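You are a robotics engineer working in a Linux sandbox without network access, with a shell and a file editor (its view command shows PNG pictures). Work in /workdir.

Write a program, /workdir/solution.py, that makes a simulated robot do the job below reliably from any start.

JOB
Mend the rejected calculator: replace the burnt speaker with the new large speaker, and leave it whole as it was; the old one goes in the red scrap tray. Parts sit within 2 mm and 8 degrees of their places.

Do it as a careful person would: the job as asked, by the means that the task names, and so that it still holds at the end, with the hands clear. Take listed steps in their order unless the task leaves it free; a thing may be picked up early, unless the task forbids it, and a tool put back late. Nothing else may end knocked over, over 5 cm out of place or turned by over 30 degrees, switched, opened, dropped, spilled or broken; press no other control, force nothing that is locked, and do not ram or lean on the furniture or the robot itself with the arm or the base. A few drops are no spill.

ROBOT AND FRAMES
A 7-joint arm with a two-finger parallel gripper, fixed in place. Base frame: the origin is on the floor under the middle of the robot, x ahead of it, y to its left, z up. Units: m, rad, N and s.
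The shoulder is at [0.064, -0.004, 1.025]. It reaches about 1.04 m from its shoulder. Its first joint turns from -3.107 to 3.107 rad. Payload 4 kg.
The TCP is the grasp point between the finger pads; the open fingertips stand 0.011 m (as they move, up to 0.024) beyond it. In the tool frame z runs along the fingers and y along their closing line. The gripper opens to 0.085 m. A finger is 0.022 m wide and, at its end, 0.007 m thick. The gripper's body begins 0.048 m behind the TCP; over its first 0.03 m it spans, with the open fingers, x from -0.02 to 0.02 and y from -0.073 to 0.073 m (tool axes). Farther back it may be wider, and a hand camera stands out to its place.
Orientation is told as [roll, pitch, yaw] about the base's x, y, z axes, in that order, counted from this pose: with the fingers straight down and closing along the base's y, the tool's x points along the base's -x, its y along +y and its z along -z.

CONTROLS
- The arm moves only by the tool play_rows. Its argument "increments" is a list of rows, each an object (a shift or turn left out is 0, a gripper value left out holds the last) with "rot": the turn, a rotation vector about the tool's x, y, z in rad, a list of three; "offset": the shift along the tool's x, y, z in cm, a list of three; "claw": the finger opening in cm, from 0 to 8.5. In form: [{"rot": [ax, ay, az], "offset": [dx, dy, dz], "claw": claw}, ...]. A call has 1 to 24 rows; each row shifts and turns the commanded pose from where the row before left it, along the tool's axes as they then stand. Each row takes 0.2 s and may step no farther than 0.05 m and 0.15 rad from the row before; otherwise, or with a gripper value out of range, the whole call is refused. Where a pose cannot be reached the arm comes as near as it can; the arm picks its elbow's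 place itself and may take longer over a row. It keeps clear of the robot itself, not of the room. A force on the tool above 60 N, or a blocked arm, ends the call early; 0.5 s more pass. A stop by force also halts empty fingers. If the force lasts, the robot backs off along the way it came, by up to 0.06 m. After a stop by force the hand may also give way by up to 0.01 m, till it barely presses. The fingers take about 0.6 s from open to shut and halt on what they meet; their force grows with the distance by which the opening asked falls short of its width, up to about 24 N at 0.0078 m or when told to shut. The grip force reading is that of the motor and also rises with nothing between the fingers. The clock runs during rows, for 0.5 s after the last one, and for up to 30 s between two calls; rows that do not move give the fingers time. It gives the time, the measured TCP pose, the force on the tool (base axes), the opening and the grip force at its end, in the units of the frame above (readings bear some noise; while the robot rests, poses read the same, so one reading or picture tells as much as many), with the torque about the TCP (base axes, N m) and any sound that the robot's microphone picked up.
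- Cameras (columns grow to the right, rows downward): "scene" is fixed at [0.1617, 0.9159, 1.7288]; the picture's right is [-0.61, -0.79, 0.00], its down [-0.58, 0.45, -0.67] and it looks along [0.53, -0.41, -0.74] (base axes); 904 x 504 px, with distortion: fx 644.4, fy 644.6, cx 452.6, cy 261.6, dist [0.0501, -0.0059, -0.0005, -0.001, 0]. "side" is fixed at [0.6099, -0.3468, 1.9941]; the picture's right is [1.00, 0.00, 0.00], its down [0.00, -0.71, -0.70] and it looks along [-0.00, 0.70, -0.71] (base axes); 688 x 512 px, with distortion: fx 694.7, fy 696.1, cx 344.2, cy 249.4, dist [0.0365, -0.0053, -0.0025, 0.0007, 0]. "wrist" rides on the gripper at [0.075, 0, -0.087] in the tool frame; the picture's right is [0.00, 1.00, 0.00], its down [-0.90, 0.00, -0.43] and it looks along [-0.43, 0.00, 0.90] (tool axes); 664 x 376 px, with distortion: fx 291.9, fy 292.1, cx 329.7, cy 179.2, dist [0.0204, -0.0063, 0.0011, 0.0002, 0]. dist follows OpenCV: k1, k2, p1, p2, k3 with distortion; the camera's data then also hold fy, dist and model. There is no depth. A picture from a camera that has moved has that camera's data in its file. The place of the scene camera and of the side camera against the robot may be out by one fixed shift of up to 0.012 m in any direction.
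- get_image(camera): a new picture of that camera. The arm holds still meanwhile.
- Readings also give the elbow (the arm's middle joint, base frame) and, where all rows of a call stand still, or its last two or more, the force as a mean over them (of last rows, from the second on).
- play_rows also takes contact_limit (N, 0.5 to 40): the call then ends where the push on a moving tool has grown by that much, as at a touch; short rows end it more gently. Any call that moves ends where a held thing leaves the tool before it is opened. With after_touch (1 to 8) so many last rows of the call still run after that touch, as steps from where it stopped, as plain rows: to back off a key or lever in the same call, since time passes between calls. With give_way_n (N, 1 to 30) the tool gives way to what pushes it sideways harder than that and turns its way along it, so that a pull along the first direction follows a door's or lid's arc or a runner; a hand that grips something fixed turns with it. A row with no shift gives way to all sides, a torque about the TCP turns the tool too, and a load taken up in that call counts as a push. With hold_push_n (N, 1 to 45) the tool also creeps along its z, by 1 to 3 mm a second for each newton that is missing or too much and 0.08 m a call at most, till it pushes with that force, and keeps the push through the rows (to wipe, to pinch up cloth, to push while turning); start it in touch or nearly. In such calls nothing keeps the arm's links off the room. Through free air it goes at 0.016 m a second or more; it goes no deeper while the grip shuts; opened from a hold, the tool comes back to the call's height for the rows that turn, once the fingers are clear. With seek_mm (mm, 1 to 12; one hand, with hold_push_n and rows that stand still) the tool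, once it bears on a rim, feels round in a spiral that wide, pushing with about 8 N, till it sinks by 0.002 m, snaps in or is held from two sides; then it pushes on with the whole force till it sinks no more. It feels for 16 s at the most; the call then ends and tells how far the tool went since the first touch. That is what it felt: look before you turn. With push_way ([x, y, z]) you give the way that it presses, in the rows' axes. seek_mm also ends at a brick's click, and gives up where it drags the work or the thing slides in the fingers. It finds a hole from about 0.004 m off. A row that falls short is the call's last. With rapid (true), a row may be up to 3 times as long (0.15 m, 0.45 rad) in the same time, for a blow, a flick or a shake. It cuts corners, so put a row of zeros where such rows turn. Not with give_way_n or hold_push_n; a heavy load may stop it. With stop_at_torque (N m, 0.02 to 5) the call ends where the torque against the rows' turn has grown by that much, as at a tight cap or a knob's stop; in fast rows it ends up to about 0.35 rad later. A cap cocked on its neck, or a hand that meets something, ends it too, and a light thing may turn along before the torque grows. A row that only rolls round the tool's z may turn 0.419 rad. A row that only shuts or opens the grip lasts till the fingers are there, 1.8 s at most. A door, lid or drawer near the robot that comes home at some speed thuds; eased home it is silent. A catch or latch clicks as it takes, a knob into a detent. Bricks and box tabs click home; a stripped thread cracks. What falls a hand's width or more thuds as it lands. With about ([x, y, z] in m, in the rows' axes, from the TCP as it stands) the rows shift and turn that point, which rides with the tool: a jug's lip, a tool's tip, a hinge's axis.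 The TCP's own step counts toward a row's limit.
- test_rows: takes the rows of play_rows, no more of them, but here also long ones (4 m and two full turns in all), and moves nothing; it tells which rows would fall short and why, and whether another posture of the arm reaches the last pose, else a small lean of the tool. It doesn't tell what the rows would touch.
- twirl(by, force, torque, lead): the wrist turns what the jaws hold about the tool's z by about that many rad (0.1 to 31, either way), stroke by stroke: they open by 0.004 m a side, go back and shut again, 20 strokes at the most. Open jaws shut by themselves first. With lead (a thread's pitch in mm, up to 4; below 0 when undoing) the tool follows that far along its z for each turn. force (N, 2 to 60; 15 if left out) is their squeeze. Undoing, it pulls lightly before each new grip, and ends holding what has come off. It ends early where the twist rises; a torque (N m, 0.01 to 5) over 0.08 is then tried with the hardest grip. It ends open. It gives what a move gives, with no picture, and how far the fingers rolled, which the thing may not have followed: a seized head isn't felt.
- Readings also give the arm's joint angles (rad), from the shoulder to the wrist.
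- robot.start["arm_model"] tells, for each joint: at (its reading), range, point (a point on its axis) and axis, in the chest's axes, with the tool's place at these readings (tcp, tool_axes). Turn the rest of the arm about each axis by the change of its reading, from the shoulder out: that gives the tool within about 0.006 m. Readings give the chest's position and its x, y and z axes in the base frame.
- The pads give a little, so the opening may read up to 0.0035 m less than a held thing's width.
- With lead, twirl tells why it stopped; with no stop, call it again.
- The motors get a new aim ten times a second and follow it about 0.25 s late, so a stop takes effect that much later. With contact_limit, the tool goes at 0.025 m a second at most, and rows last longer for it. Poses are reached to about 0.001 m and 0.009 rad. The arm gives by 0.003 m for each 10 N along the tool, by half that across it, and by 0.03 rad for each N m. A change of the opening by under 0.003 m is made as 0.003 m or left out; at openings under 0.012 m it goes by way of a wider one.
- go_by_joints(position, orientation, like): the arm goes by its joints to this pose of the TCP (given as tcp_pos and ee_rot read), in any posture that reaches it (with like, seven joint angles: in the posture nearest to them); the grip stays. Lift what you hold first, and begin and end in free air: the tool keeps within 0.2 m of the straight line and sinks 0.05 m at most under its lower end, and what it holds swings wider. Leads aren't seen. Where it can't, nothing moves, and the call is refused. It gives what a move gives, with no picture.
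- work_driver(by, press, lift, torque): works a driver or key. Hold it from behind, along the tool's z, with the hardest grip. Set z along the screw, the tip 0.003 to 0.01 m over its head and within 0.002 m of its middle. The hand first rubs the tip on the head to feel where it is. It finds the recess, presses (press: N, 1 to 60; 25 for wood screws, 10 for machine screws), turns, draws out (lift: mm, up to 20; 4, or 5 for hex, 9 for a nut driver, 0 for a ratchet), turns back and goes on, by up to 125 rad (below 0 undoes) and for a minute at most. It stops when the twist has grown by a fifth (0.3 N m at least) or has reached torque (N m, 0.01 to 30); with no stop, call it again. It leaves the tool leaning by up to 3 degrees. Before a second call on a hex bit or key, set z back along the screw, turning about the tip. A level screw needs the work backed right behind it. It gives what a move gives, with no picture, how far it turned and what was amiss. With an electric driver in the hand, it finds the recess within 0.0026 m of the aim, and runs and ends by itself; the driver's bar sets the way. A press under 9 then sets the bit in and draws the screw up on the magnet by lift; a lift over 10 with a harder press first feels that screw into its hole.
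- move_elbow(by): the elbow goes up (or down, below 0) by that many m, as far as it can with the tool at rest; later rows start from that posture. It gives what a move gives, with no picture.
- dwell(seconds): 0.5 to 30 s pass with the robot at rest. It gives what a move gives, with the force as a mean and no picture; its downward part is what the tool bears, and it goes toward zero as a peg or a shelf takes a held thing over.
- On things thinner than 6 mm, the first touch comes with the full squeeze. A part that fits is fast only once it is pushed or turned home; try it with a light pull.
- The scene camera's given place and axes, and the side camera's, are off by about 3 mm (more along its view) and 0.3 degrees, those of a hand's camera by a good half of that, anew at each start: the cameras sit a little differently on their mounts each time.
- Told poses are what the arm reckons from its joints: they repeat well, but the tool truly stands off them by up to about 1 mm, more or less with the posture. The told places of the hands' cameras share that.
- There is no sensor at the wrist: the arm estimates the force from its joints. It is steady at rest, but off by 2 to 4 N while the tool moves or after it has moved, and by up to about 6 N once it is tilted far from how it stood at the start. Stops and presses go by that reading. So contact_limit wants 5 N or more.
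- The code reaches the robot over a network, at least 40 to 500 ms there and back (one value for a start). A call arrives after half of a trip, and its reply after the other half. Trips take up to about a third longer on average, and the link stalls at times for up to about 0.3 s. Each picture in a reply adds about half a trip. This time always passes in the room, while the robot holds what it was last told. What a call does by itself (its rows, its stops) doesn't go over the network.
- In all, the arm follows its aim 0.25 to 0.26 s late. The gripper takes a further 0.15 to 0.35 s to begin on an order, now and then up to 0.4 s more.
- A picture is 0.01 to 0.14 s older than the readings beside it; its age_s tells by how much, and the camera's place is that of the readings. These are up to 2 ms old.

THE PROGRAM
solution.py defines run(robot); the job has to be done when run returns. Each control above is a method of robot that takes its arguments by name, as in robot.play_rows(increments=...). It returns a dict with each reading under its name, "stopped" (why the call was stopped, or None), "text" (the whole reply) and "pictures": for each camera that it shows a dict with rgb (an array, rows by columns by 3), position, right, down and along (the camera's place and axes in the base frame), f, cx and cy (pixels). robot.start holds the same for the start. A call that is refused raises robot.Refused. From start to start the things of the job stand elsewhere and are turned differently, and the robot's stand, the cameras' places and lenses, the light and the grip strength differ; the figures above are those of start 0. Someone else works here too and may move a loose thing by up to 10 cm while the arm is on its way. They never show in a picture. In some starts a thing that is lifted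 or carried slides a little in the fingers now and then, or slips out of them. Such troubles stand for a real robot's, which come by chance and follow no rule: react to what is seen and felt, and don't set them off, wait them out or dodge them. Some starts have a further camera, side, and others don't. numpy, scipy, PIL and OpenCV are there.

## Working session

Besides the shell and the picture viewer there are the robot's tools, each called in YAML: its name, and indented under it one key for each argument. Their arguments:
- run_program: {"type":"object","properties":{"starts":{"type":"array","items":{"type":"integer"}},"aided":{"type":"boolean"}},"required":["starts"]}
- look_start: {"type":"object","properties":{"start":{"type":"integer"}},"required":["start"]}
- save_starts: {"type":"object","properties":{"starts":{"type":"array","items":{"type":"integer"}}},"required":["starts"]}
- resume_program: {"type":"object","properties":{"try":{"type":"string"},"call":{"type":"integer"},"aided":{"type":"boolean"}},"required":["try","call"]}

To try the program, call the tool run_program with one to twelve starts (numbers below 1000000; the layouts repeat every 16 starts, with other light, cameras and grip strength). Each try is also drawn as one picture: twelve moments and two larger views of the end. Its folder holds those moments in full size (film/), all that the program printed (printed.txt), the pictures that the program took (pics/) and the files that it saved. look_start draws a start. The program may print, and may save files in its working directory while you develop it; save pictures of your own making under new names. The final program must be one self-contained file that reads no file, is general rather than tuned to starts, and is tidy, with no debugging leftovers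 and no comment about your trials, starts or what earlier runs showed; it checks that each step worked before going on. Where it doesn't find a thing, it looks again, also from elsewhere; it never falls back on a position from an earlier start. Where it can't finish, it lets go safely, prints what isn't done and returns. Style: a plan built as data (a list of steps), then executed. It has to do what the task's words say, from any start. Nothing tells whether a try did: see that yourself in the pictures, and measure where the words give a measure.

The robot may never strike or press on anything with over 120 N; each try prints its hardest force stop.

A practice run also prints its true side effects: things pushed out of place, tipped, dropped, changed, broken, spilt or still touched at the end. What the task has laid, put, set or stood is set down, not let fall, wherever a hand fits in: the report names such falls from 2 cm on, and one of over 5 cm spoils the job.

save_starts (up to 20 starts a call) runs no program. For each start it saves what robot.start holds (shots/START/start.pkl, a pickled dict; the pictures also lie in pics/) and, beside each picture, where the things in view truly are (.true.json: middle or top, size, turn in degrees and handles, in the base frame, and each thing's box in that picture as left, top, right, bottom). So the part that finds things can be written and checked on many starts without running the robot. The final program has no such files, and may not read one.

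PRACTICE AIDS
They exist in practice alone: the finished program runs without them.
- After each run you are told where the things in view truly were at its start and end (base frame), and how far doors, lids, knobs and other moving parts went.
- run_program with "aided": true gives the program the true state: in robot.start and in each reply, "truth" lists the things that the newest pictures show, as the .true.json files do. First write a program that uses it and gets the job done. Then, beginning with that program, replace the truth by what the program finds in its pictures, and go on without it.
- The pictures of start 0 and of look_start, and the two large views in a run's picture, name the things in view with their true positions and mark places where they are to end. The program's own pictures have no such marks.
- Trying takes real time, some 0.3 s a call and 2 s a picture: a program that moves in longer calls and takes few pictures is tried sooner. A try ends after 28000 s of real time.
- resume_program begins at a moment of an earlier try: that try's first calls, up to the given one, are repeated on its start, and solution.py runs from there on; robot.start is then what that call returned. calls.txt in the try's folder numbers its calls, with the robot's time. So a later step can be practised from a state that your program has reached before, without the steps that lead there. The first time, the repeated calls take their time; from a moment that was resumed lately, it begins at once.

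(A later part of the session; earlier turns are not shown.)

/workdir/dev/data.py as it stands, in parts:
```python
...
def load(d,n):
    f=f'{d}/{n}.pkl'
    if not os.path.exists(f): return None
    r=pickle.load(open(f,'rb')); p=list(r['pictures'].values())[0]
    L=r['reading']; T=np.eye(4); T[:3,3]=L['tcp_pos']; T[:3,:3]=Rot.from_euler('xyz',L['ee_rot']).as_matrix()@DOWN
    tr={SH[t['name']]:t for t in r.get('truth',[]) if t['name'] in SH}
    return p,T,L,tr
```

```bash
cd /workdir; awk '/STEP flip retainer/{f=1} f' runs/024_start5/log.txt | cut -c1-200 | grep -v " settle\| casefit" | head -190; cat runs/024_start5/printed.txt | cut -c1-300 | head -20
```

```text
 99  120.0 STEP flip retainer
100  121.6    arm (-215.6,65.9,25.3 y-89.9 l0.1,0.1) lag 0.0 F[-2.5  1.6 -0.4] op 78.7 q7 -0.39  
100  121.6  grip retainer [ 1.9  0.  -2.6] turn 0 w 68 op 79 odd 1.00 awk 0.00
101  125.0    arm (-223.3,66.5,25.0 y-0.4 l2.3,-13.6) lag -0.0 F[-2.   0.5  0.9] op 78.7 q7 1.02  
102  128.6    arm (-212.5,66.2,-42.9 y-0.3 l-0.0,-15.2) lag -0.2 F[-3.8  1.6  0.6] op 78.7 q7 1.02  
103  130.3    arm (-213.1,66.3,-42.4 y-0.3 l-0.2,-15.2) lag 0.4 F[-0.7  1.4  2.6] op 68.0 q7 1.02  
104  132.2    arm (-213.2,65.9,50.4 y-0.2 l2.3,-13.7) lag 0.4 F[-1.8  1.2 -0.8] op 68.0 q7 1.04  
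105  135.0    arm (-216.1,75.7,50.5 y-64.9 l-0.1,-0.0) lag 0.5 F[-1.4  1.7 -0.9] op 68.0 q7 0.03  
106  138.1    arm (-216.0,75.7,32.1 y-64.8 l56.1,26.3) lag 0.1 F[-0.8  1.3  0.4] op 68.0 q7 0.10  
107  140.8    arm (-216.0,76.3,-16.7 y-64.8 l56.1,26.2) lag -0.7 F[-2.  -0.7  0. ] op 68.0 q7 0.10  
108  141.8    arm (-216.1,76.4,-20.3 y-64.8 l56.1,26.2) lag 0.1 F[-2.3  0.8  1.5] op 68.0 q7 0.10  
109  142.9    arm (-216.1,76.3,-24.7 y-64.8 l56.1,26.2) lag -0.3 F[-1.6 -0.6  0.1] op 68.0 q7 0.10  
110  143.9    arm (-216.0,76.0,-27.6 y-64.8 l55.7,26.0) lag 0.7 F[-2.8  1.   2.2] op 68.0 q7 0.10  
111  144.9    arm (-216.1,75.8,-28.8 y-64.8 l55.2,25.9) lag 3.5 F[-3.4 -2.1  7.8] op 68.0 q7 0.10  
111  144.9  sink -0.8
112  145.7    arm (-216.0,76.0,-28.0 y-64.8 l55.5,26.0) lag 1.3 F[-3.3 -1.9  6.2] op 68.0 q7 0.10  
113  147.4    arm (-215.8,75.7,-28.6 y-64.8 l55.3,25.9) lag 0.7 F[-2.5 -0.4  1.7] op 79.0 q7 0.10  
114  148.4    arm (-215.5,75.7,50.9 y-64.9 l56.0,26.4) lag 0.2 F[-1.5  0.8  1.2] op 79.0 q7 0.10  
115  151.4    arm (-216.0,75.6,49.6 y-64.7 l0.1,-0.3) lag -0.4 F[-1.   0.7 -0.1] op 79.0 q7 0.03  
116  152.3    arm (-215.9,75.5,49.7 y-64.7 l0.1,-0.2) lag -0.3 F[-0.8  0.5  0.1] op 79.0 q7 0.03  
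116  152.3  grip retainer [1.9 0.  2.9] turn 0 w 68 op 79 odd 1.00 awk 0.11
117  153.3    arm (-220.1,83.6,25.2 y-64.7 l-1.7,-0.8) lag 0.2 F[-2.6  0.1  0.3] op 79.0 q7 0.02  
118  156.7    arm (-214.3,74.2,-37.5 y-64.7 l-4.3,-2.2) lag -0.4 F[-1.4  0.7 -0.2] op 79.0 q7 0.02  
119  158.4    arm (-214.3,74.3,-37.2 y-64.7 l-4.3,-2.2) lag 0.1 F[-1.3  0.3 -0.4] op 68.0 q7 0.02  
120  160.3    arm (-215.2,74.2,50.2 y-64.8 l-2.8,-1.4) lag 0.2 F[-2.2  0.3 -0.8] op 68.0 q7 0.02  
121  161.3    arm (-216.3,76.2,49.8 y-64.8 l0.1,-0.1) lag -0.2 F[-2.1  1.8 -0.2] op 68.0 q7 0.03  
122  164.4    arm (-216.5,75.6,32.5 y-64.7 l55.9,26.5) lag 0.5 F[-1.6 -0.1  0.3] op 68.0 q7 0.11  
123  167.1    arm (-216.0,76.1,-15.8 y-64.7 l55.9,26.5) lag 0.2 F[-2.   0.4  0.1] op 68.0 q7 0.11  
124  168.1    arm (-215.9,76.5,-19.4 y-64.7 l56.0,26.5) lag 0.5 F[-2.9  0.3  0.7] op 68.0 q7 0.11  
125  169.2    arm (-216.4,75.6,-23.6 y-64.7 l55.9,26.4) lag 0.3 F[-1.7 -0.4  2. ] op 68.0 q7 0.11  
126  170.2    arm (-216.4,75.5,-25.2 y-64.7 l56.2,26.5) lag 2.7 F[-3.1 -2.4  4.9] op 68.0 q7 0.11  
126  170.2  sink 2.8
127  171.0    arm (-216.5,75.7,-25.1 y-64.7 l56.0,26.5) lag 0.6 F[-2.6 -0.9  2.9] op 68.0 q7 0.11  
128  172.2    arm (-215.9,75.1,-26.1 y-64.7 l55.9,26.4) lag -0.4 F[-1.6  2.2  0.5] op 79.0 q7 0.11  
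129  173.2    arm (-215.8,75.1,53.7 y-64.7 l55.9,26.4) lag -0.6 F[-1.7  1.1 -0.8] op 79.0 q7 0.12  
130  176.3    arm (-215.6,76.0,50.7 y-64.6 l0.1,-0.2) lag 0.7 F[0.8 1.1 0.4] op 79.0 q7 0.04  
131  177.1    arm (-215.9,75.7,50.3 y-64.6 l0.0,-0.1) lag 0.3 F[0.7 1.1 0.3] op 79.0 q7 0.04  
132  178.6    arm (-215.9,75.7,50.3 y-64.6 l0.0,-0.1) lag 0.3 F[0.7 1.2 0.3] op 39.1 q7 0.04  
132  178.6  grip retainer [0.  0.  1.7] turn 0 w 28 op 39 odd 0.00 awk 0.11
133  179.6    arm (-215.8,75.4,25.3 y-64.6 l0.0,-0.1) lag 0.3 F[-2.8  2.2 -0.1] op 39.1 q7 0.04  
134  179.6    look wrist 22
134  179.6  find (-208.3,59.1,-40.0 y-154.5 l0.0,-0.0) m 0.99 s 0.82
134  179.6  resight retainer False (-208.3,59.1,-40.0 y-154.5 l0.0,-0.0)  TRUE(-208.7,59.2,-38.4 y-155.1  t180)
134  179.6 EXC Moved the retainer is not where it was
134  179.6  grip retainer [0.  0.  1.7] turn 0 w 28 op 39 odd 0.00 awk 0.30
135  183.7    arm (-207.9,59.1,25.1 y-154.7 l-0.1,-0.2) lag 0.1 F[-1.   1.1 -0.5] op 39.1 q7 -1.44  
136  183.7    look wrist 23
136  183.7  resight retainer True (-209.0,59.2,-40.0 y-154.7 l0.0,-0.0)  TRUE(-208.7,59.2,-38.4 y-155.1  t180)
137  186.6    arm (-208.9,58.9,-23.0 y-154.7 l-0.2,-0.2) lag -0.7 F[-0.9  2.1  0.9] op 39.1 q7 -1.43  
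138  186.6    look wrist 24
138  186.6  resight retainer True (-208.9,59.0,-40.0 y-154.8 l0.0,-0.0)  TRUE(-208.7,59.2,-38.4 y-155.1  t180)
139  188.2    arm (-209.0,59.7,-37.7 y-154.7 l-0.1,-0.2) lag 0.6 F[-1.3  1.4 -0.1] op 39.1 q7 -1.43  
140  189.4    arm (-209.0,59.7,-37.7 y-154.7 l-0.1,-0.2) lag 0.3 F[-1.4  0.7  0.2] op 28.1 q7 -1.43  
141  190.9    arm (-209.1,59.3,15.0 y-154.7 l-0.1,-0.2) lag 0.6 F[-1.5  0.   1.5] op 28.1 q7 -1.44  
142  193.5    arm (-216.5,64.1,14.4 y-90.1 l0.0,-0.0) lag 0.0 F[-0.6 -0.9  0.7] op 28.1 q7 -0.39  
143  193.5    look wrist 25
143  193.5  infingers retainer (-215.9,63.6,12.1 y-90.1 l-0.2,0.1) m 0.80 held [ 0.8  0.4 -2.3] [-0.  -0.1  0. ]  TRUE(-216.5,64.1,13.6 y-90.1  t180)
144  195.1    arm (-216.0,65.1,-29.1 y-90.1 l0.0,-0.0) lag 0.6 F[ 0.6 -0.8 -0.3] op 28.1 q7 -0.38  
145  196.2    arm (-215.5,64.9,-34.0 y-90.1 l0.0,-0.0) lag -0.3 F[-1.3 -0.5 -1.1] op 28.1 q7 -0.38  
146  197.2    arm (-215.7,65.0,-37.8 y-90.1 l0.0,-0.0) lag -0.1 F[-2.2  1.  -0.3] op 28.1 q7 -0.38  
147  198.2    arm (-215.8,65.3,-38.0 y-90.1 l-0.0,-0.1) lag 3.7 F[-1.5 -0.2  5.1] op 28.1 q7 -0.38  
147  198.2  sink -0.3
148  199.1    arm (-216.0,64.9,-38.0 y-90.1 l0.0,-0.0) lag 0.5 F[-1.1  1.   0.9] op 28.1 q7 -0.38  
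149  200.3    arm (-216.4,64.6,-38.0 y-90.1 l0.0,-0.0) lag 0.5 F[-2.1  0.7  0.8] op 38.8 q7 -0.38  
150  201.9    arm (-216.1,64.9,25.4 y-90.1 l-0.0,-0.1) lag 0.4 F[-1.1  1.8  0.6] op 38.8 q7 -0.39  
151  201.9    look wrist 26
151  201.9  resight retainer True (-216.3,64.3,-40.0 y-90.0 l0.0,-0.0)  TRUE(-217.2,64.8,-38.4 y-90.1  t180)
151  201.9 STEP topple burnt
152  203.4    arm (-216.2,64.8,25.1 y-90.1 l0.0,-0.0) lag -0.1 F[-1.1  1.8  0.8] op 28.9 q7 -0.39  
152  203.4  grip burnt speaker [0.  0.  4.7] turn 0 w 18 op 29 odd 0.00 awk 0.00
153  206.6    arm (-0.1,-0.8,25.5 y0.2 l0.1,0.1) lag 0.5 F[-1.9  2.3  1.7] op 28.9 q7 1.31  
154  206.6    look wrist 27
154  206.6  resight burnt speaker True (0.7,1.4,-30.0 y-0.1 l0.0,-0.0)  TRUE(-0.2,1.5,-28.4 y-0.1  t0)
155  208.8    arm (0.8,1.2,-5.2 y0.1 l0.1,0.1) lag 0.1 F[-2.8  2.3  1.3] op 28.9 q7 1.32  
156  208.8    look wrist 28
156  208.8  resight burnt speaker True (0.9,1.4,-30.0 y0.1 l0.0,-0.0)  TRUE(-0.2,1.5,-28.4 y-0.1  t0)
157  210.7    arm (0.8,1.1,-25.1 y0.1 l0.1,0.1) lag 0.2 F[-2.5  0.7 -0.2] op 28.9 q7 1.31  
158  212.3    arm (1.0,1.5,-24.3 y0.2 l-0.0,0.1) lag 0.9 F[-3.   1.3  2.6] op 17.9 q7 1.31  
159  213.7    arm (1.5,1.3,17.3 y0.1 l-0.0,0.1) lag -0.4 F[-0.4  0.6 -0.3] op 17.9 q7 1.32  
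160  216.9    arm (155.8,-16.0,16.7 y-89.9 l0.2,0.1) lag -1.0 F[-3.4  1.7  0.9] op 17.9 q7 0.28  
161  216.9    look wrist 29
161  216.9  infingers burnt speaker (156.0,-15.6,11.4 y-89.9 l0.0,0.2) m 0.71 held [ 0.2  0.4 -5.7] [-0.  -0.1  0. ]  TRUE(155.3,-14.3,12.6 y-90.1  t0)
162  218.4    arm (155.9,-16.3,-26.9 y-89.8 l0.2,0.1) lag -0.6 F[-1.   1.  -0.7] op 17.9 q7 0.29  
163  219.4    arm (155.7,-15.6,-30.1 y-89.8 l0.2,0.1) lag 0.2 F[-3.5  1.3  1. ] op 17.9 q7 0.29  
164  220.4    arm (155.6,-15.8,-33.9 y-89.8 l0.2,0.1) lag 0.4 F[-3.   1.8 -0.2] op 17.9 q7 0.29  
165  221.4    arm (155.6,-15.5,-34.3 y-89.9 l0.1,-0.0) lag 4.0 F[-4.8 -0.3  6.2] op 17.9 q7 0.29  
165  221.4  sink 0.0
166  222.3    arm (155.7,-15.5,-34.3 y-89.8 l0.2,0.1) lag 0.5 F[-3.   1.1 -0.1] op 17.9 q7 0.29  
167  223.5    arm (155.6,-15.6,-34.3 y-89.8 l0.2,0.1) lag 0.5 F[-2.9  0.9 -0.4] op 29.6 q7 0.29  
168  224.9    arm (155.9,-15.5,25.4 y-89.8 l0.3,0.1) lag 0.4 F[-1.4  3.2  0.9] op 29.6 q7 0.27  
169  224.9    look wrist 30
169  224.9  find (155.6,-14.7,-40.0 y90.1 l0.0,-0.0) m 0.80 s 0.96
169  224.9  resight burnt speaker True (155.6,-14.7,-40.0 y-89.9 l0.0,-0.0)  TRUE(156.1,-13.6,-38.4 y-90.1  t0)
169  224.9  grip burnt speaker [0.  0.  7.9] turn 90 w 18 op 29 odd 1.00 awk 0.00
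170  229.2    arm (145.0,-14.9,24.3 y0.4 l0.1,-14.9) lag -0.7 F[-2.2  2.   0.6] op 29.3 q7 1.32  
171  232.3    arm (155.4,-15.2,-32.0 y0.2 l0.2,-14.9) lag 0.1 F[-1.   3.1  0.7] op 29.3 q7 1.31  
172  233.6    arm (155.6,-14.7,-31.2 y0.2 l0.2,-14.9) lag 0.8 F[-2.1  3.   1.8] op 17.9 q7 1.31  
173  235.4    arm (155.4,-15.1,50.0 y0.2 l0.2,-14.9) lag -0.0 F[-1.1  2.  -0.5] op 17.9 q7 1.36  
174  240.2    arm (-16.7,148.0,49.7 y-131.9 l-0.1,0.1) lag -0.3 F[-1.8  0.1  1. ] op 17.9 q7 -0.81  
175  242.6    arm (-16.6,147.6,32.0 y-132.1 l46.3,-41.6) lag -0.0 F[-0.2  0.6 -1.4] op 17.9 q7 -1.51  
176  245.3    arm (-16.1,148.6,-16.0 y-132.0 l46.3,-41.5) lag -0.0 F[-0.4  2.6 -1.1] op 17.9 q7 -1.57  
177  246.3    arm (-16.3,148.4,-18.8 y-132.2 l46.3,-41.7) lag 1.2 F[-2.2  1.9  3.5] op 17.9 q7 -1.57  
178  247.3    arm (-16.4,148.7,-19.0 y-132.2 l46.7,-41.9) lag 5.0 F[-3.2  1.1  8.9] op 17.9 q7 -1.58  
178  247.3  sink 9.0
179  248.2    arm (-16.4,148.4,-18.7 y-132.1 l46.6,-41.7) lag 0.7 F[-1.   3.5  3.9] op 17.9 q7 -1.57  
180  249.2    arm (-16.4,148.5,-20.1 y-132.1 l46.0,-41.4) lag -0.6 F[-0.5  2.7  1.9] op 29.3 q7 -1.57  
181  250.9    arm (-17.2,148.2,59.7 y-132.1 l46.0,-41.4) lag -0.8 F[ 0.5  3.1 -0.6] op 29.3 q7 -1.47  
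182  253.5    arm (-16.8,148.7,49.3 y-132.0 l0.0,-0.0) lag -0.7 F[-2.   1.3  0.4] op 29.3 q7 -0.81  
183  254.4    arm (-16.7,147.9,49.7 y-132.0 l-0.1,-0.1) lag -0.3 F[-0.4  1.  -0.4] op 29.3 q7 -0.81  
184  256.2    arm (-16.2,148.1,20.5 y-132.0 l-0.1,-0.1) lag 0.5 F[-1.1  1.  -0.1] op 29.3 q7 -0.79  
185  256.2    look wrist 31
185  256.2 SAB burnt speaker  TRUE(-2.7,164.2,-38.4 y136.9  t0)
185  256.2 STEP lay the burnt speaker in the scrap tray
186  257.4    arm (-15.5,148.2,24.9 y-132.0 l-0.1,-0.1) lag -0.1 F[-1.8  3.3 -0.5] op 29.3 q7 -0.79  
186  257.4  grip burnt speaker [0.  0.  4.7] turn 90 w 18 op 29 odd 0.00 awk 0.10
187  260.6    arm (-16.4,148.0,25.3 y-42.1 l0.1,-0.1) lag 0.3 F[-1.8  1.1  0. ] op 29.3 q7 0.73  
188  260.6    look wrist 32
188  260.6  find (-2.4,163.7,-40.0 y46.7 l0.0,-0.0) m 0.92 s 0.92
188  260.6  resight burnt speaker False (-2.4,163.7,-40.0 y-133.3 l0.0,-0.0)  TRUE(-2.7,164.2,-38.4 y136.9  t0)
188  260.6 EXC Moved the burnt speaker is not where it was
188  260.6  grip burnt speaker [0.  0.  4.7] turn 90 w 18 op 29 odd 0.00 awk 0.17
189  262.4    arm (-1.8,163.7,24.4 y-43.3 l1.1,0.1) lag -0.6 F[-1.3  1.6  0.6] op 29.3 q7 0.72  
190  262.4    look wrist 33
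190  262.4  resight burnt speaker True (-2.4,163.4,-40.0 y-133.2 l0.0,-0.0)  TRUE(-2.7,164.2,-38.4 y136.9  t0)
191  265.1    arm (-2.5,163.3,-15.1 y-43.3 l-0.0,-0.2) lag 0.2 F[-2.5  0.8 -1.3] op 29.3 q7 0.72  
192  265.1    look wrist 34
192  265.1  resight burnt speaker True (-2.0,163.3,-40.0 y-133.3 l0.0,-0.0)  TRUE(-2.7,164.2,-38.4 y136.9  t0)
193  267.0    arm (-2.5,163.3,-35.1 y-43.3 l-0.0,-0.2) lag 0.2 F[-1.8  2.5  2.6] op 29.3 q7 0.73  
194  268.5    arm (-2.3,163.2,-34.1 y-43.3 l0.0,-0.2) lag 1.1 F[-2.6  1.1  1.6] op 17.9 q7 0.73  
195  270.0    arm (-1.8,163.7,18.1 y-43.3 l0.7,-0.1) lag 0.2 F[-2.   3.3  0.5] op 17.9 q7 0.72  
196  273.2    arm (273.6,-29.4,17.9 y18.0 l0.0,-0.0) lag -0.0 F[-2.8  1.7  0.1] op 17.9 q7 2.15 thud 
197  273.2    look wrist 35
197  273.2  resight scrap tray True (275.6,-27.9,-41.4 y-162.0 l1.8,0.6)  TRUE(274.8,-27.9,-38.9 y17.9  t0)
198  275.0    arm (275.9,-29.4,-0.6 y17.9 l2.0,0.2) lag -0.0 F[-2.5  0.4 -0.7] op 17.9 q7 2.16  
199  275.0    look wrist 36
199  275.0  resight scrap tray True (275.6,-28.1,-41.0 y-161.9 l-0.1,0.1)  TRUE(274.8,-27.9,-38.9 y17.9  t0)
200  275.0    look wrist 37
200  275.0  infingers burnt speaker (276.2,-28.2,-6.2 y18.0 l1.9,0.4) m 0.60 held [ 0.8  0.4 -5.9] [-0.   0.1  0.1]  TRUE(275.5,-28.6,-4.4 y-162.1  t2)
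201  276.4    arm (274.7,-28.7,-23.2 y18.0 l-0.2,-0.1) lag -0.1 F[-2.7  1.4 -0.6] op 17.9 q7 2.14  
202  277.4    arm (274.8,-28.7,-27.0 y18.0 l-0.2,-0.1) lag 0.1 F[-0.9  1.4  1.8] op 17.9 q7 2.14  
203  278.6    arm (275.3,-28.3,-30.1 y18.0 l-0.2,-0.1) lag 1.0 F[-2.8  1.9  2.6] op 17.9 q7 2.14  
204  279.6    arm (275.3,-27.9,-30.3 y18.0 l0.0,-0.1) lag 4.8 F[-3.3  1.2  9.2] op 17.9 q7 2.14  
204  279.6  sink 0.8
205  280.4    arm (275.1,-28.0,-30.1 y18.0 l-0.1,-0.1) lag 0.7 F[-1.6  2.1  3.4] op 17.9 q7 2.14  
206  282.1    arm (274.7,-28.5,-30.9 y18.0 l-0.1,-0.1) lag -0.1 F[-2.4  1.3  1.2] op 29.6 q7 2.14  
207  283.5    arm (275.0,-28.1,24.6 y18.0 l-0.1,-0.1) lag -0.4 F[-2.9  0.8 -0.2] op 29.3 q7 2.14  
208  283.5    look wrist 38
208  283.5  resight burnt speaker True (275.2,-28.4,-36.0 y18.3 l0.0,-0.0)  TRUE(274.8,-27.9,-34.4 y-162.1  t0)
209  283.5    look wrist 39
209  283.5  resight scrap tray True (275.8,-28.4,-41.7 y-161.8 l-0.4,-0.2)  TRUE(274.8,-27.9,-38.9 y17.9  t0)
209  283.5 STEP topple new
209  283.5  grip new speaker [0.  0.  4.7] turn -135 w 18 op 29 odd 0.00 awk 0.16
210  287.5    arm (138.4,-80.3,25.1 y-88.9 l-0.1,0.1) lag 0.1 F[-1.8  2.1  0.4] op 29.6 q7 0.38  
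211  287.5    look wrist 40
211  287.5  resight new speaker True (138.7,-80.4,-40.0 y46.3 l0.0,-0.0)  TRUE(138.3,-79.3,-38.4 y45.9  t0)
212  290.1    arm (138.4,-80.8,-15.7 y-88.8 l-0.1,0.1) lag -0.4 F[-2.3  1.6  0. ] op 29.6 q7 0.40  
213  290.1    look wrist 41
213  290.1  resight new speaker True (138.7,-80.9,-40.0 y46.3 l0.0,-0.0)  TRUE(138.3,-79.3,-38.4 y45.9  t0)
214  291.9    arm (138.6,-80.9,-34.8 y-88.8 l-0.1,0.1) lag 0.5 F[-1.9  0.7  2.5] op 29.6 q7 0.43  
215  293.1    arm (138.7,-80.8,-33.9 y-88.8 l-0.1,-0.0) lag 1.1 F[-1.2  1.   4.3] op 17.9 q7 0.43  
216  294.6    arm (138.9,-81.7,17.6 y-88.8 l-0.1,0.1) lag -0.5 F[-0.5  2.1  1.1] op 17.9 q7 0.39  
217  295.6    arm (155.5,-83.7,18.4 y-89.8 l-0.0,0.1) lag 0.3 F[-1.8  1.4 -0.1] op 17.9 q7 0.41  
218  295.6    look wrist 42
218  295.6  infingers new speaker (156.2,-83.0,12.5 y-89.9 l-0.0,0.2) m 0.61 held [ 0.5  0.4 -6.1] [-0.   0.1 -0. ]  TRUE(155.9,-81.5,14.6 y44.9  t0)
219  297.1    arm (156.1,-84.0,-26.5 y-89.8 l-0.1,0.1) lag -0.6 F[-2.1  1.4 -0.8] op 17.9 q7 0.43  
220  298.1    arm (156.2,-83.2,-30.2 y-89.8 l-0.1,0.1) lag -0.3 F[-1.5  1.9  1.2] op 17.9 q7 0.44  
221  299.1    arm (156.0,-83.2,-33.8 y-89.8 l-0.1,0.1) lag 0.1 F[-0.8  0.6 -0.3] op 17.9 q7 0.44  
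222  300.1    arm (156.2,-82.9,-34.2 y-89.8 l0.0,-0.0) lag 3.7 F[-2.7  0.9  6.9] op 17.9 q7 0.44  
222  300.1  sink -0.3
223  300.9    arm (156.3,-82.9,-34.1 y-89.7 l-0.0,0.1) lag 0.6 F[-1.3  2.3  1.9] op 17.9 q7 0.44  
224  302.2    arm (156.5,-83.5,-34.8 y-90.3 l0.0,0.1) lag -0.1 F[-1.   0.1  1.6] op 29.6 q7 0.43  
225  303.6    arm (156.3,-82.7,25.1 y-90.2 l0.1,0.1) lag 0.1 F[-1.4  1.5  0.3] op 29.3 q7 0.41  
226  303.6    look wrist 43
226  303.6  resight new speaker True (156.5,-82.8,-40.0 y-90.3 l0.0,-0.0)  TRUE(156.6,-82.2,-38.4 y44.9  t0)
226  303.6  grip new speaker [0.  0.  7.9] turn 45 w 18 op 29 odd 1.00 awk 0.10
227  306.2    arm (149.1,-75.7,25.1 y-45.5 l-10.8,-10.5) lag 0.1 F[-2.3  2.2  0. ] op 29.3 q7 0.82  
228  309.3    arm (157.0,-83.1,-31.8 y-45.2 l-10.7,-10.6) lag 0.3 F[-0.9  1.9  1.8] op 29.3 q7 0.84  
229  310.8    arm (156.8,-82.8,-31.1 y-45.2 l-10.7,-10.6) lag 0.8 F[-0.5  2.4  1.9] op 17.9 q7 0.84  
230  312.6    arm (156.6,-83.0,50.1 y-45.2 l-10.7,-10.6) lag 0.1 F[-1.2  0.9 -0.1] op 17.9 q7 0.86  
231  315.2    arm (160.3,-64.1,49.5 y-99.2 l-0.1,0.0) lag -0.5 F[-1.7  2.   0.1] op 17.9 q7 0.26  
232  319.0    arm (160.0,-63.5,35.0 y-99.2 l50.2,-8.1) lag 0.0 F[-1.3  0.2 -1.2] op 17.9 q7 0.68  
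232  319.0 EXC Retry out of reach, approached as far as the arm can
232  319.0 STEP put the new speaker in
233  322.9    arm (155.5,-84.7,25.0 y-90.1 l-14.8,0.0) lag -0.2 F[-1.1  1.7  0.4] op 17.9 q7 2.74  
234  322.9    look wrist 44
234  322.9  infingers new speaker (156.2,-85.5,16.5 y-90.2 l0.1,0.1) m 0.59 held [-1.   0.5 -9. ] [-0. 15. -0.]  TRUE(155.9,-84.3,18.6 y-0.1  t0)
235  325.3    arm (157.5,-83.6,-22.0 y-90.1 l-14.8,-0.1) lag 1.1 F[-1.9  0.9  1.3] op 17.9 q7 2.71  
236  326.3    arm (157.1,-84.1,-26.2 y-90.1 l-14.8,0.0) lag 0.9 F[-1.9  0.3  0.9] op 17.9 q7 2.71  
237  327.3    arm (156.8,-84.1,-30.2 y-90.1 l-14.8,-0.1) lag 0.9 F[-0.8  2.6  0.9] op 17.9 q7 2.71  
238  328.3    arm (156.9,-83.9,-31.1 y-90.1 l-14.9,0.0) lag 4.0 F[-0.5 -0.4  7. ] op 17.9 q7 2.71  
flip retainer: the retainer is not where it was
lay the burnt speaker in the scrap tray: the burnt speaker is not where it was
topple new: out of reach, approached as far as the arm can
put the new speaker in: the new speaker has to be taken afresh
put the new speaker in: out of reach, approached as far as the arm can
put the new speaker in: out of reach, approached as far as the arm can
put the new speaker in: out of reach, approached as far as the arm can
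put the new speaker in: out of reach, approached as far as the arm can
put the new speaker in: out of reach, approached as far as the arm can
put the new speaker in: out of reach, approached as far as the arm can
put the new speaker in: out of reach, approached as far as the arm can
put the new speaker in: out of reach, approached as far as the arm can
put the new speaker in: out of reach, approached as far as the arm can
put the new speaker in: out of reach, approached as far as the arm can
put the new speaker in: out of reach, approached as far as the arm can
put the new speaker in: out of reach, approached as far as the arm can
put the new speaker in: out of reach, approached as far as the arm can
Stopped, because every attempt failed. Not done: put the new speaker in; put the retainer back; put the voice board back; put the hatch back; take the hand away.
calls 341 pics 66 t 447 cpu 10
```

View /workdir/runs/024_start5/film.png

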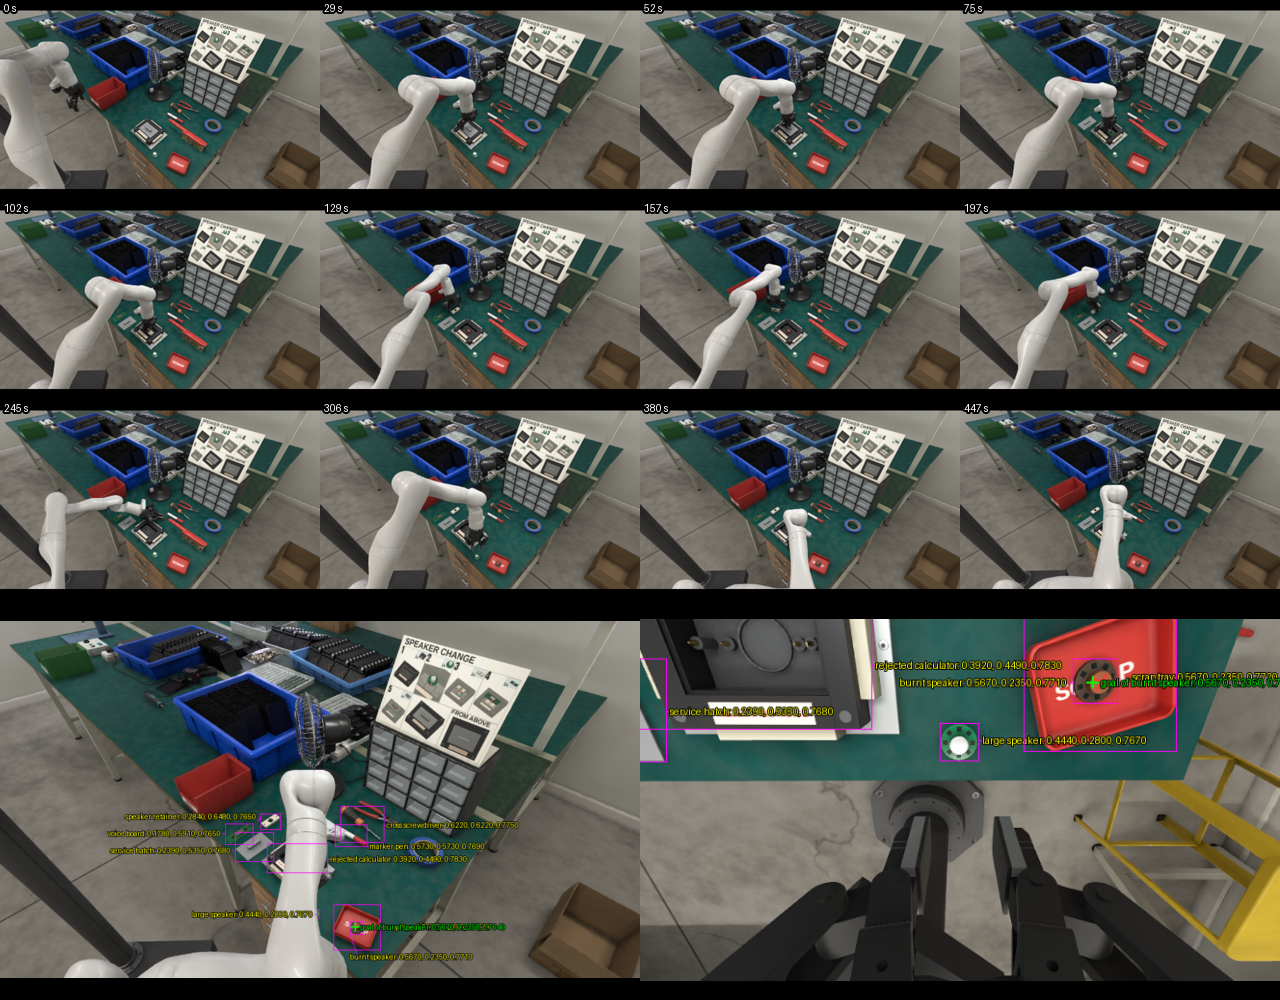

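```bash
cd /workdir; awk '$1>=238' runs/024_start5/log.txt | cut -c1-170 | grep -v " settle\| casefit" | head -44; grep -l "out of reach" runs/*/printed.txt; sed -n '228,234p;262,266p' runs/024_start5/calls.txt | cut -c1-330; python3 -c "
import pickle;s=pickle.load(open('shots/0/start.pkl','rb'));print([j['range'] for j in s['arm_model']['joints']] if 'joints' in s['arm_model'] else s['arm_model'])"
```

```text
238  328.3    arm (156.9,-83.9,-31.1 y-90.1 l-14.9,0.0) lag 4.0 F[-0.5 -0.4  7. ] op 17.9 q7 2.71  
238  328.3  sink -0.0
239  329.2    arm (156.9,-83.8,-31.1 y-90.1 l-14.8,0.0) lag 0.5 F[0.4 0.7 1.5] op 17.9 q7 2.70  
240  330.4    arm (156.9,-83.8,-31.1 y-90.1 l-14.8,0.0) lag 0.5 F[0.4 0.8 1. ] op 29.3 q7 2.70  
241  331.8    arm (156.8,-84.0,26.0 y-90.1 l-14.8,0.0) lag 1.0 F[-2.   0.3  0.1] op 29.3 q7 2.74  
242  331.8    look wrist 45
242  331.8  resight new speaker True (157.1,-83.8,-40.0 y-89.9 l0.0,-0.0)  TRUE(157.4,-82.9,-38.4 y-0.1  t0)
242  331.8 EXC Retry the new speaker has to be taken afresh
242  331.8  grip new speaker [0.  0.  4.7] turn 0 w 18 op 29 odd 0.00 awk 0.16
243  333.3    arm (157.7,-84.3,26.1 y-90.2 l-0.1,0.1) lag 1.1 F[-1.   2.1  0.8] op 29.3 q7 2.62  
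244  333.3    look wrist 46
244  333.3  resight new speaker True (157.0,-83.4,-40.0 y-89.9 l0.0,-0.0)  TRUE(157.4,-82.9,-38.4 y-0.1  t0)
245  335.9    arm (157.2,-83.4,-15.3 y-90.1 l-0.1,0.1) lag -0.0 F[-1.7  0.8  0.3] op 29.3 q7 2.58  
246  335.9    look wrist 47
246  335.9  resight new speaker True (157.1,-83.8,-40.0 y-90.0 l0.0,-0.0)  TRUE(157.4,-82.9,-38.4 y-0.1  t0)
247  337.7    arm (156.8,-83.7,-35.1 y-90.1 l-0.2,0.1) lag 0.2 F[-2.1  2.3  2.3] op 29.3 q7 2.55  
248  338.9    arm (156.4,-83.3,-34.1 y-90.1 l-0.1,0.1) lag 1.1 F[-2.2  2.9  3. ] op 17.9 q7 2.55  
249  340.3    arm (157.3,-83.7,17.2 y-90.2 l-0.2,0.1) lag -0.7 F[-3.1  1.6  1.4] op 17.9 q7 2.62  
250  343.3    arm (64.3,-36.6,17.3 y-37.9 l0.3,-0.1) lag 0.0 F[-1.9  1.2 -0.2] op 17.9 q7 3.06  
250  343.3 EXC Retry out of reach, approached as far as the arm can
251  345.6    arm (156.3,-83.8,18.6 y-90.0 l-0.1,-0.1) lag 0.7 F[-3.   1.5  0.9] op 17.9 q7 2.27  
252  345.6    look wrist 48
252  345.6  infingers new speaker (156.1,-84.2,13.1 y-90.0 l-0.1,-0.0) m 0.57 held [ 0.8  0.2 -5.9] [0.  0.1 0.1]  TRUE(156.6,-83.6,14.6 y3.9  t0)
253  347.0    arm (155.9,-83.6,-26.6 y-90.0 l-0.1,-0.1) lag -0.5 F[-4.1 -0.2  2. ] op 17.9 q7 2.25  
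254  348.0    arm (156.3,-83.4,-29.4 y-90.0 l-0.1,-0.1) lag 0.7 F[-1.8  1.3 -0.2] op 17.9 q7 2.25  
255  349.1    arm (156.0,-83.4,-34.1 y-90.0 l-0.1,-0.1) lag 0.0 F[-0.5  1.5  1.9] op 17.9 q7 2.25  
256  350.1    arm (156.1,-83.1,-34.2 y-90.0 l-0.1,-0.1) lag 3.9 F[-2.1  0.5  7.6] op 17.9 q7 2.25  
256  350.1  sink -0.1
257  350.9    arm (156.1,-83.1,-34.1 y-90.0 l-0.1,-0.1) lag 0.6 F[-1.1  1.4  2.4] op 17.9 q7 2.25  
258  352.1    arm (156.1,-83.1,-34.1 y-90.0 l-0.1,-0.1) lag 0.6 F[-1.2  1.4  1.9] op 29.3 q7 2.25  
259  353.6    arm (156.2,-83.1,25.4 y-90.0 l-0.1,-0.1) lag 0.4 F[-2.1  0.8 -0.2] op 29.3 q7 2.27  
260  353.6    look wrist 49
260  353.6  resight new speaker True (156.3,-83.0,-40.0 y-85.6 l0.0,-0.0)  TRUE(156.6,-82.2,-38.4 y4.9  t0)
260  353.6  grip new speaker [0.  0.  4.7] turn 0 w 18 op 29 odd 0.00 awk 0.21
261  354.8    arm (156.3,-83.1,25.5 y-85.6 l-0.1,-0.1) lag 0.5 F[-2.6  0.6  0.4] op 29.3 q7 2.35  
262  354.8    look wrist 50
262  354.8  resight new speaker True (156.2,-83.1,-40.0 y-85.4 l0.0,-0.0)  TRUE(156.6,-82.2,-38.4 y4.9  t0)
263  357.4    arm (156.5,-83.0,-15.5 y-85.6 l-0.1,-0.1) lag -0.2 F[-1.7  1.  -1.7] op 29.3 q7 2.33  
264  357.4    look wrist 51
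264  357.4  resight new speaker True (156.5,-83.3,-40.0 y-85.4 l0.0,-0.0)  TRUE(156.6,-82.2,-38.4 y4.9  t0)
265  359.2    arm (156.4,-83.2,-35.0 y-85.6 l-0.1,-0.1) lag 0.3 F[-1.4  0.7  1. ] op 29.3 q7 2.33  
266  360.6    arm (156.4,-83.2,-33.8 y-85.6 l-0.1,-0.1) lag 1.3 F[-0.9 -0.2  4.7] op 17.9 q7 2.33  
267  362.1    arm (155.6,-83.3,18.4 y-85.6 l-0.1,-0.1) lag 0.2 F[-2.6  1.4  0.5] op 17.9 q7 2.34  
268  364.1    arm (70.0,-37.8,17.3 y-38.5 l0.0,-0.2) lag 0.0 F[-0.9  1.8  0.7] op 17.9 q7 3.06  
runs/002_start0/printed.txt
runs/012_start10/printed.txt
runs/012_start15/printed.txt
runs/024_start5/printed.txt
228 309.3 s play_rows
229 310.8 s play_rows
230 312.6 s play_rows
231 315.2 s play_rows
232 319.0 s play_rows
233 322.9 s play_rows
234 323.0 s get_image
262 354.9 s get_image
263 357.4 s play_rows
264 357.5 s get_image
265 359.2 s play_rows
266 360.6 s play_rows
{'at': [0.78418, 0.25307, -0.06056, 1.42209, 0.01571, 1.4666, 2.2986], 'range': [[-3.05433, 3.05433], [-2.19911, 2.19911], [-3.05433, 3.05433], [0.03491, 2.53073], [-3.05433, 3.05433], [-2.04204, 2.04204], [-3.05433, 3.05433]], 'point': [[0.06, 0.0, -0.1284], [0.0638, -0.0038, 0.0], [0.1056, 0.0289, 0.2037], [0.1381, 0.0703, 0.4075], [0.271, 0.2295, 0.386], [0.3409, 0.3084, 0.375], [0.3409, 0.3085, 0.2075]], 'axis': [[0.0, 0.0, 1.0], [-0.7063, 0.7079, 0.0], [-0.1772, -0.1768, -0.9682], [-0.7464, 0.6653, 0.0151], [-0.6606, -0.7435, 0.1036], [-0.7476, 0.6641, -0.0006], [-0.0007, 0.0, 1.0]], 'slides': [False, False, False, False, False, False, False], 'tcp': [0.341, 0.3085, 0.0655], 'tool_axes': [[-1.0, -0.0014, -0.0007], [-0.0014, 1.0, 0.0], [0.0007, 0.0, -1.0]]}
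```

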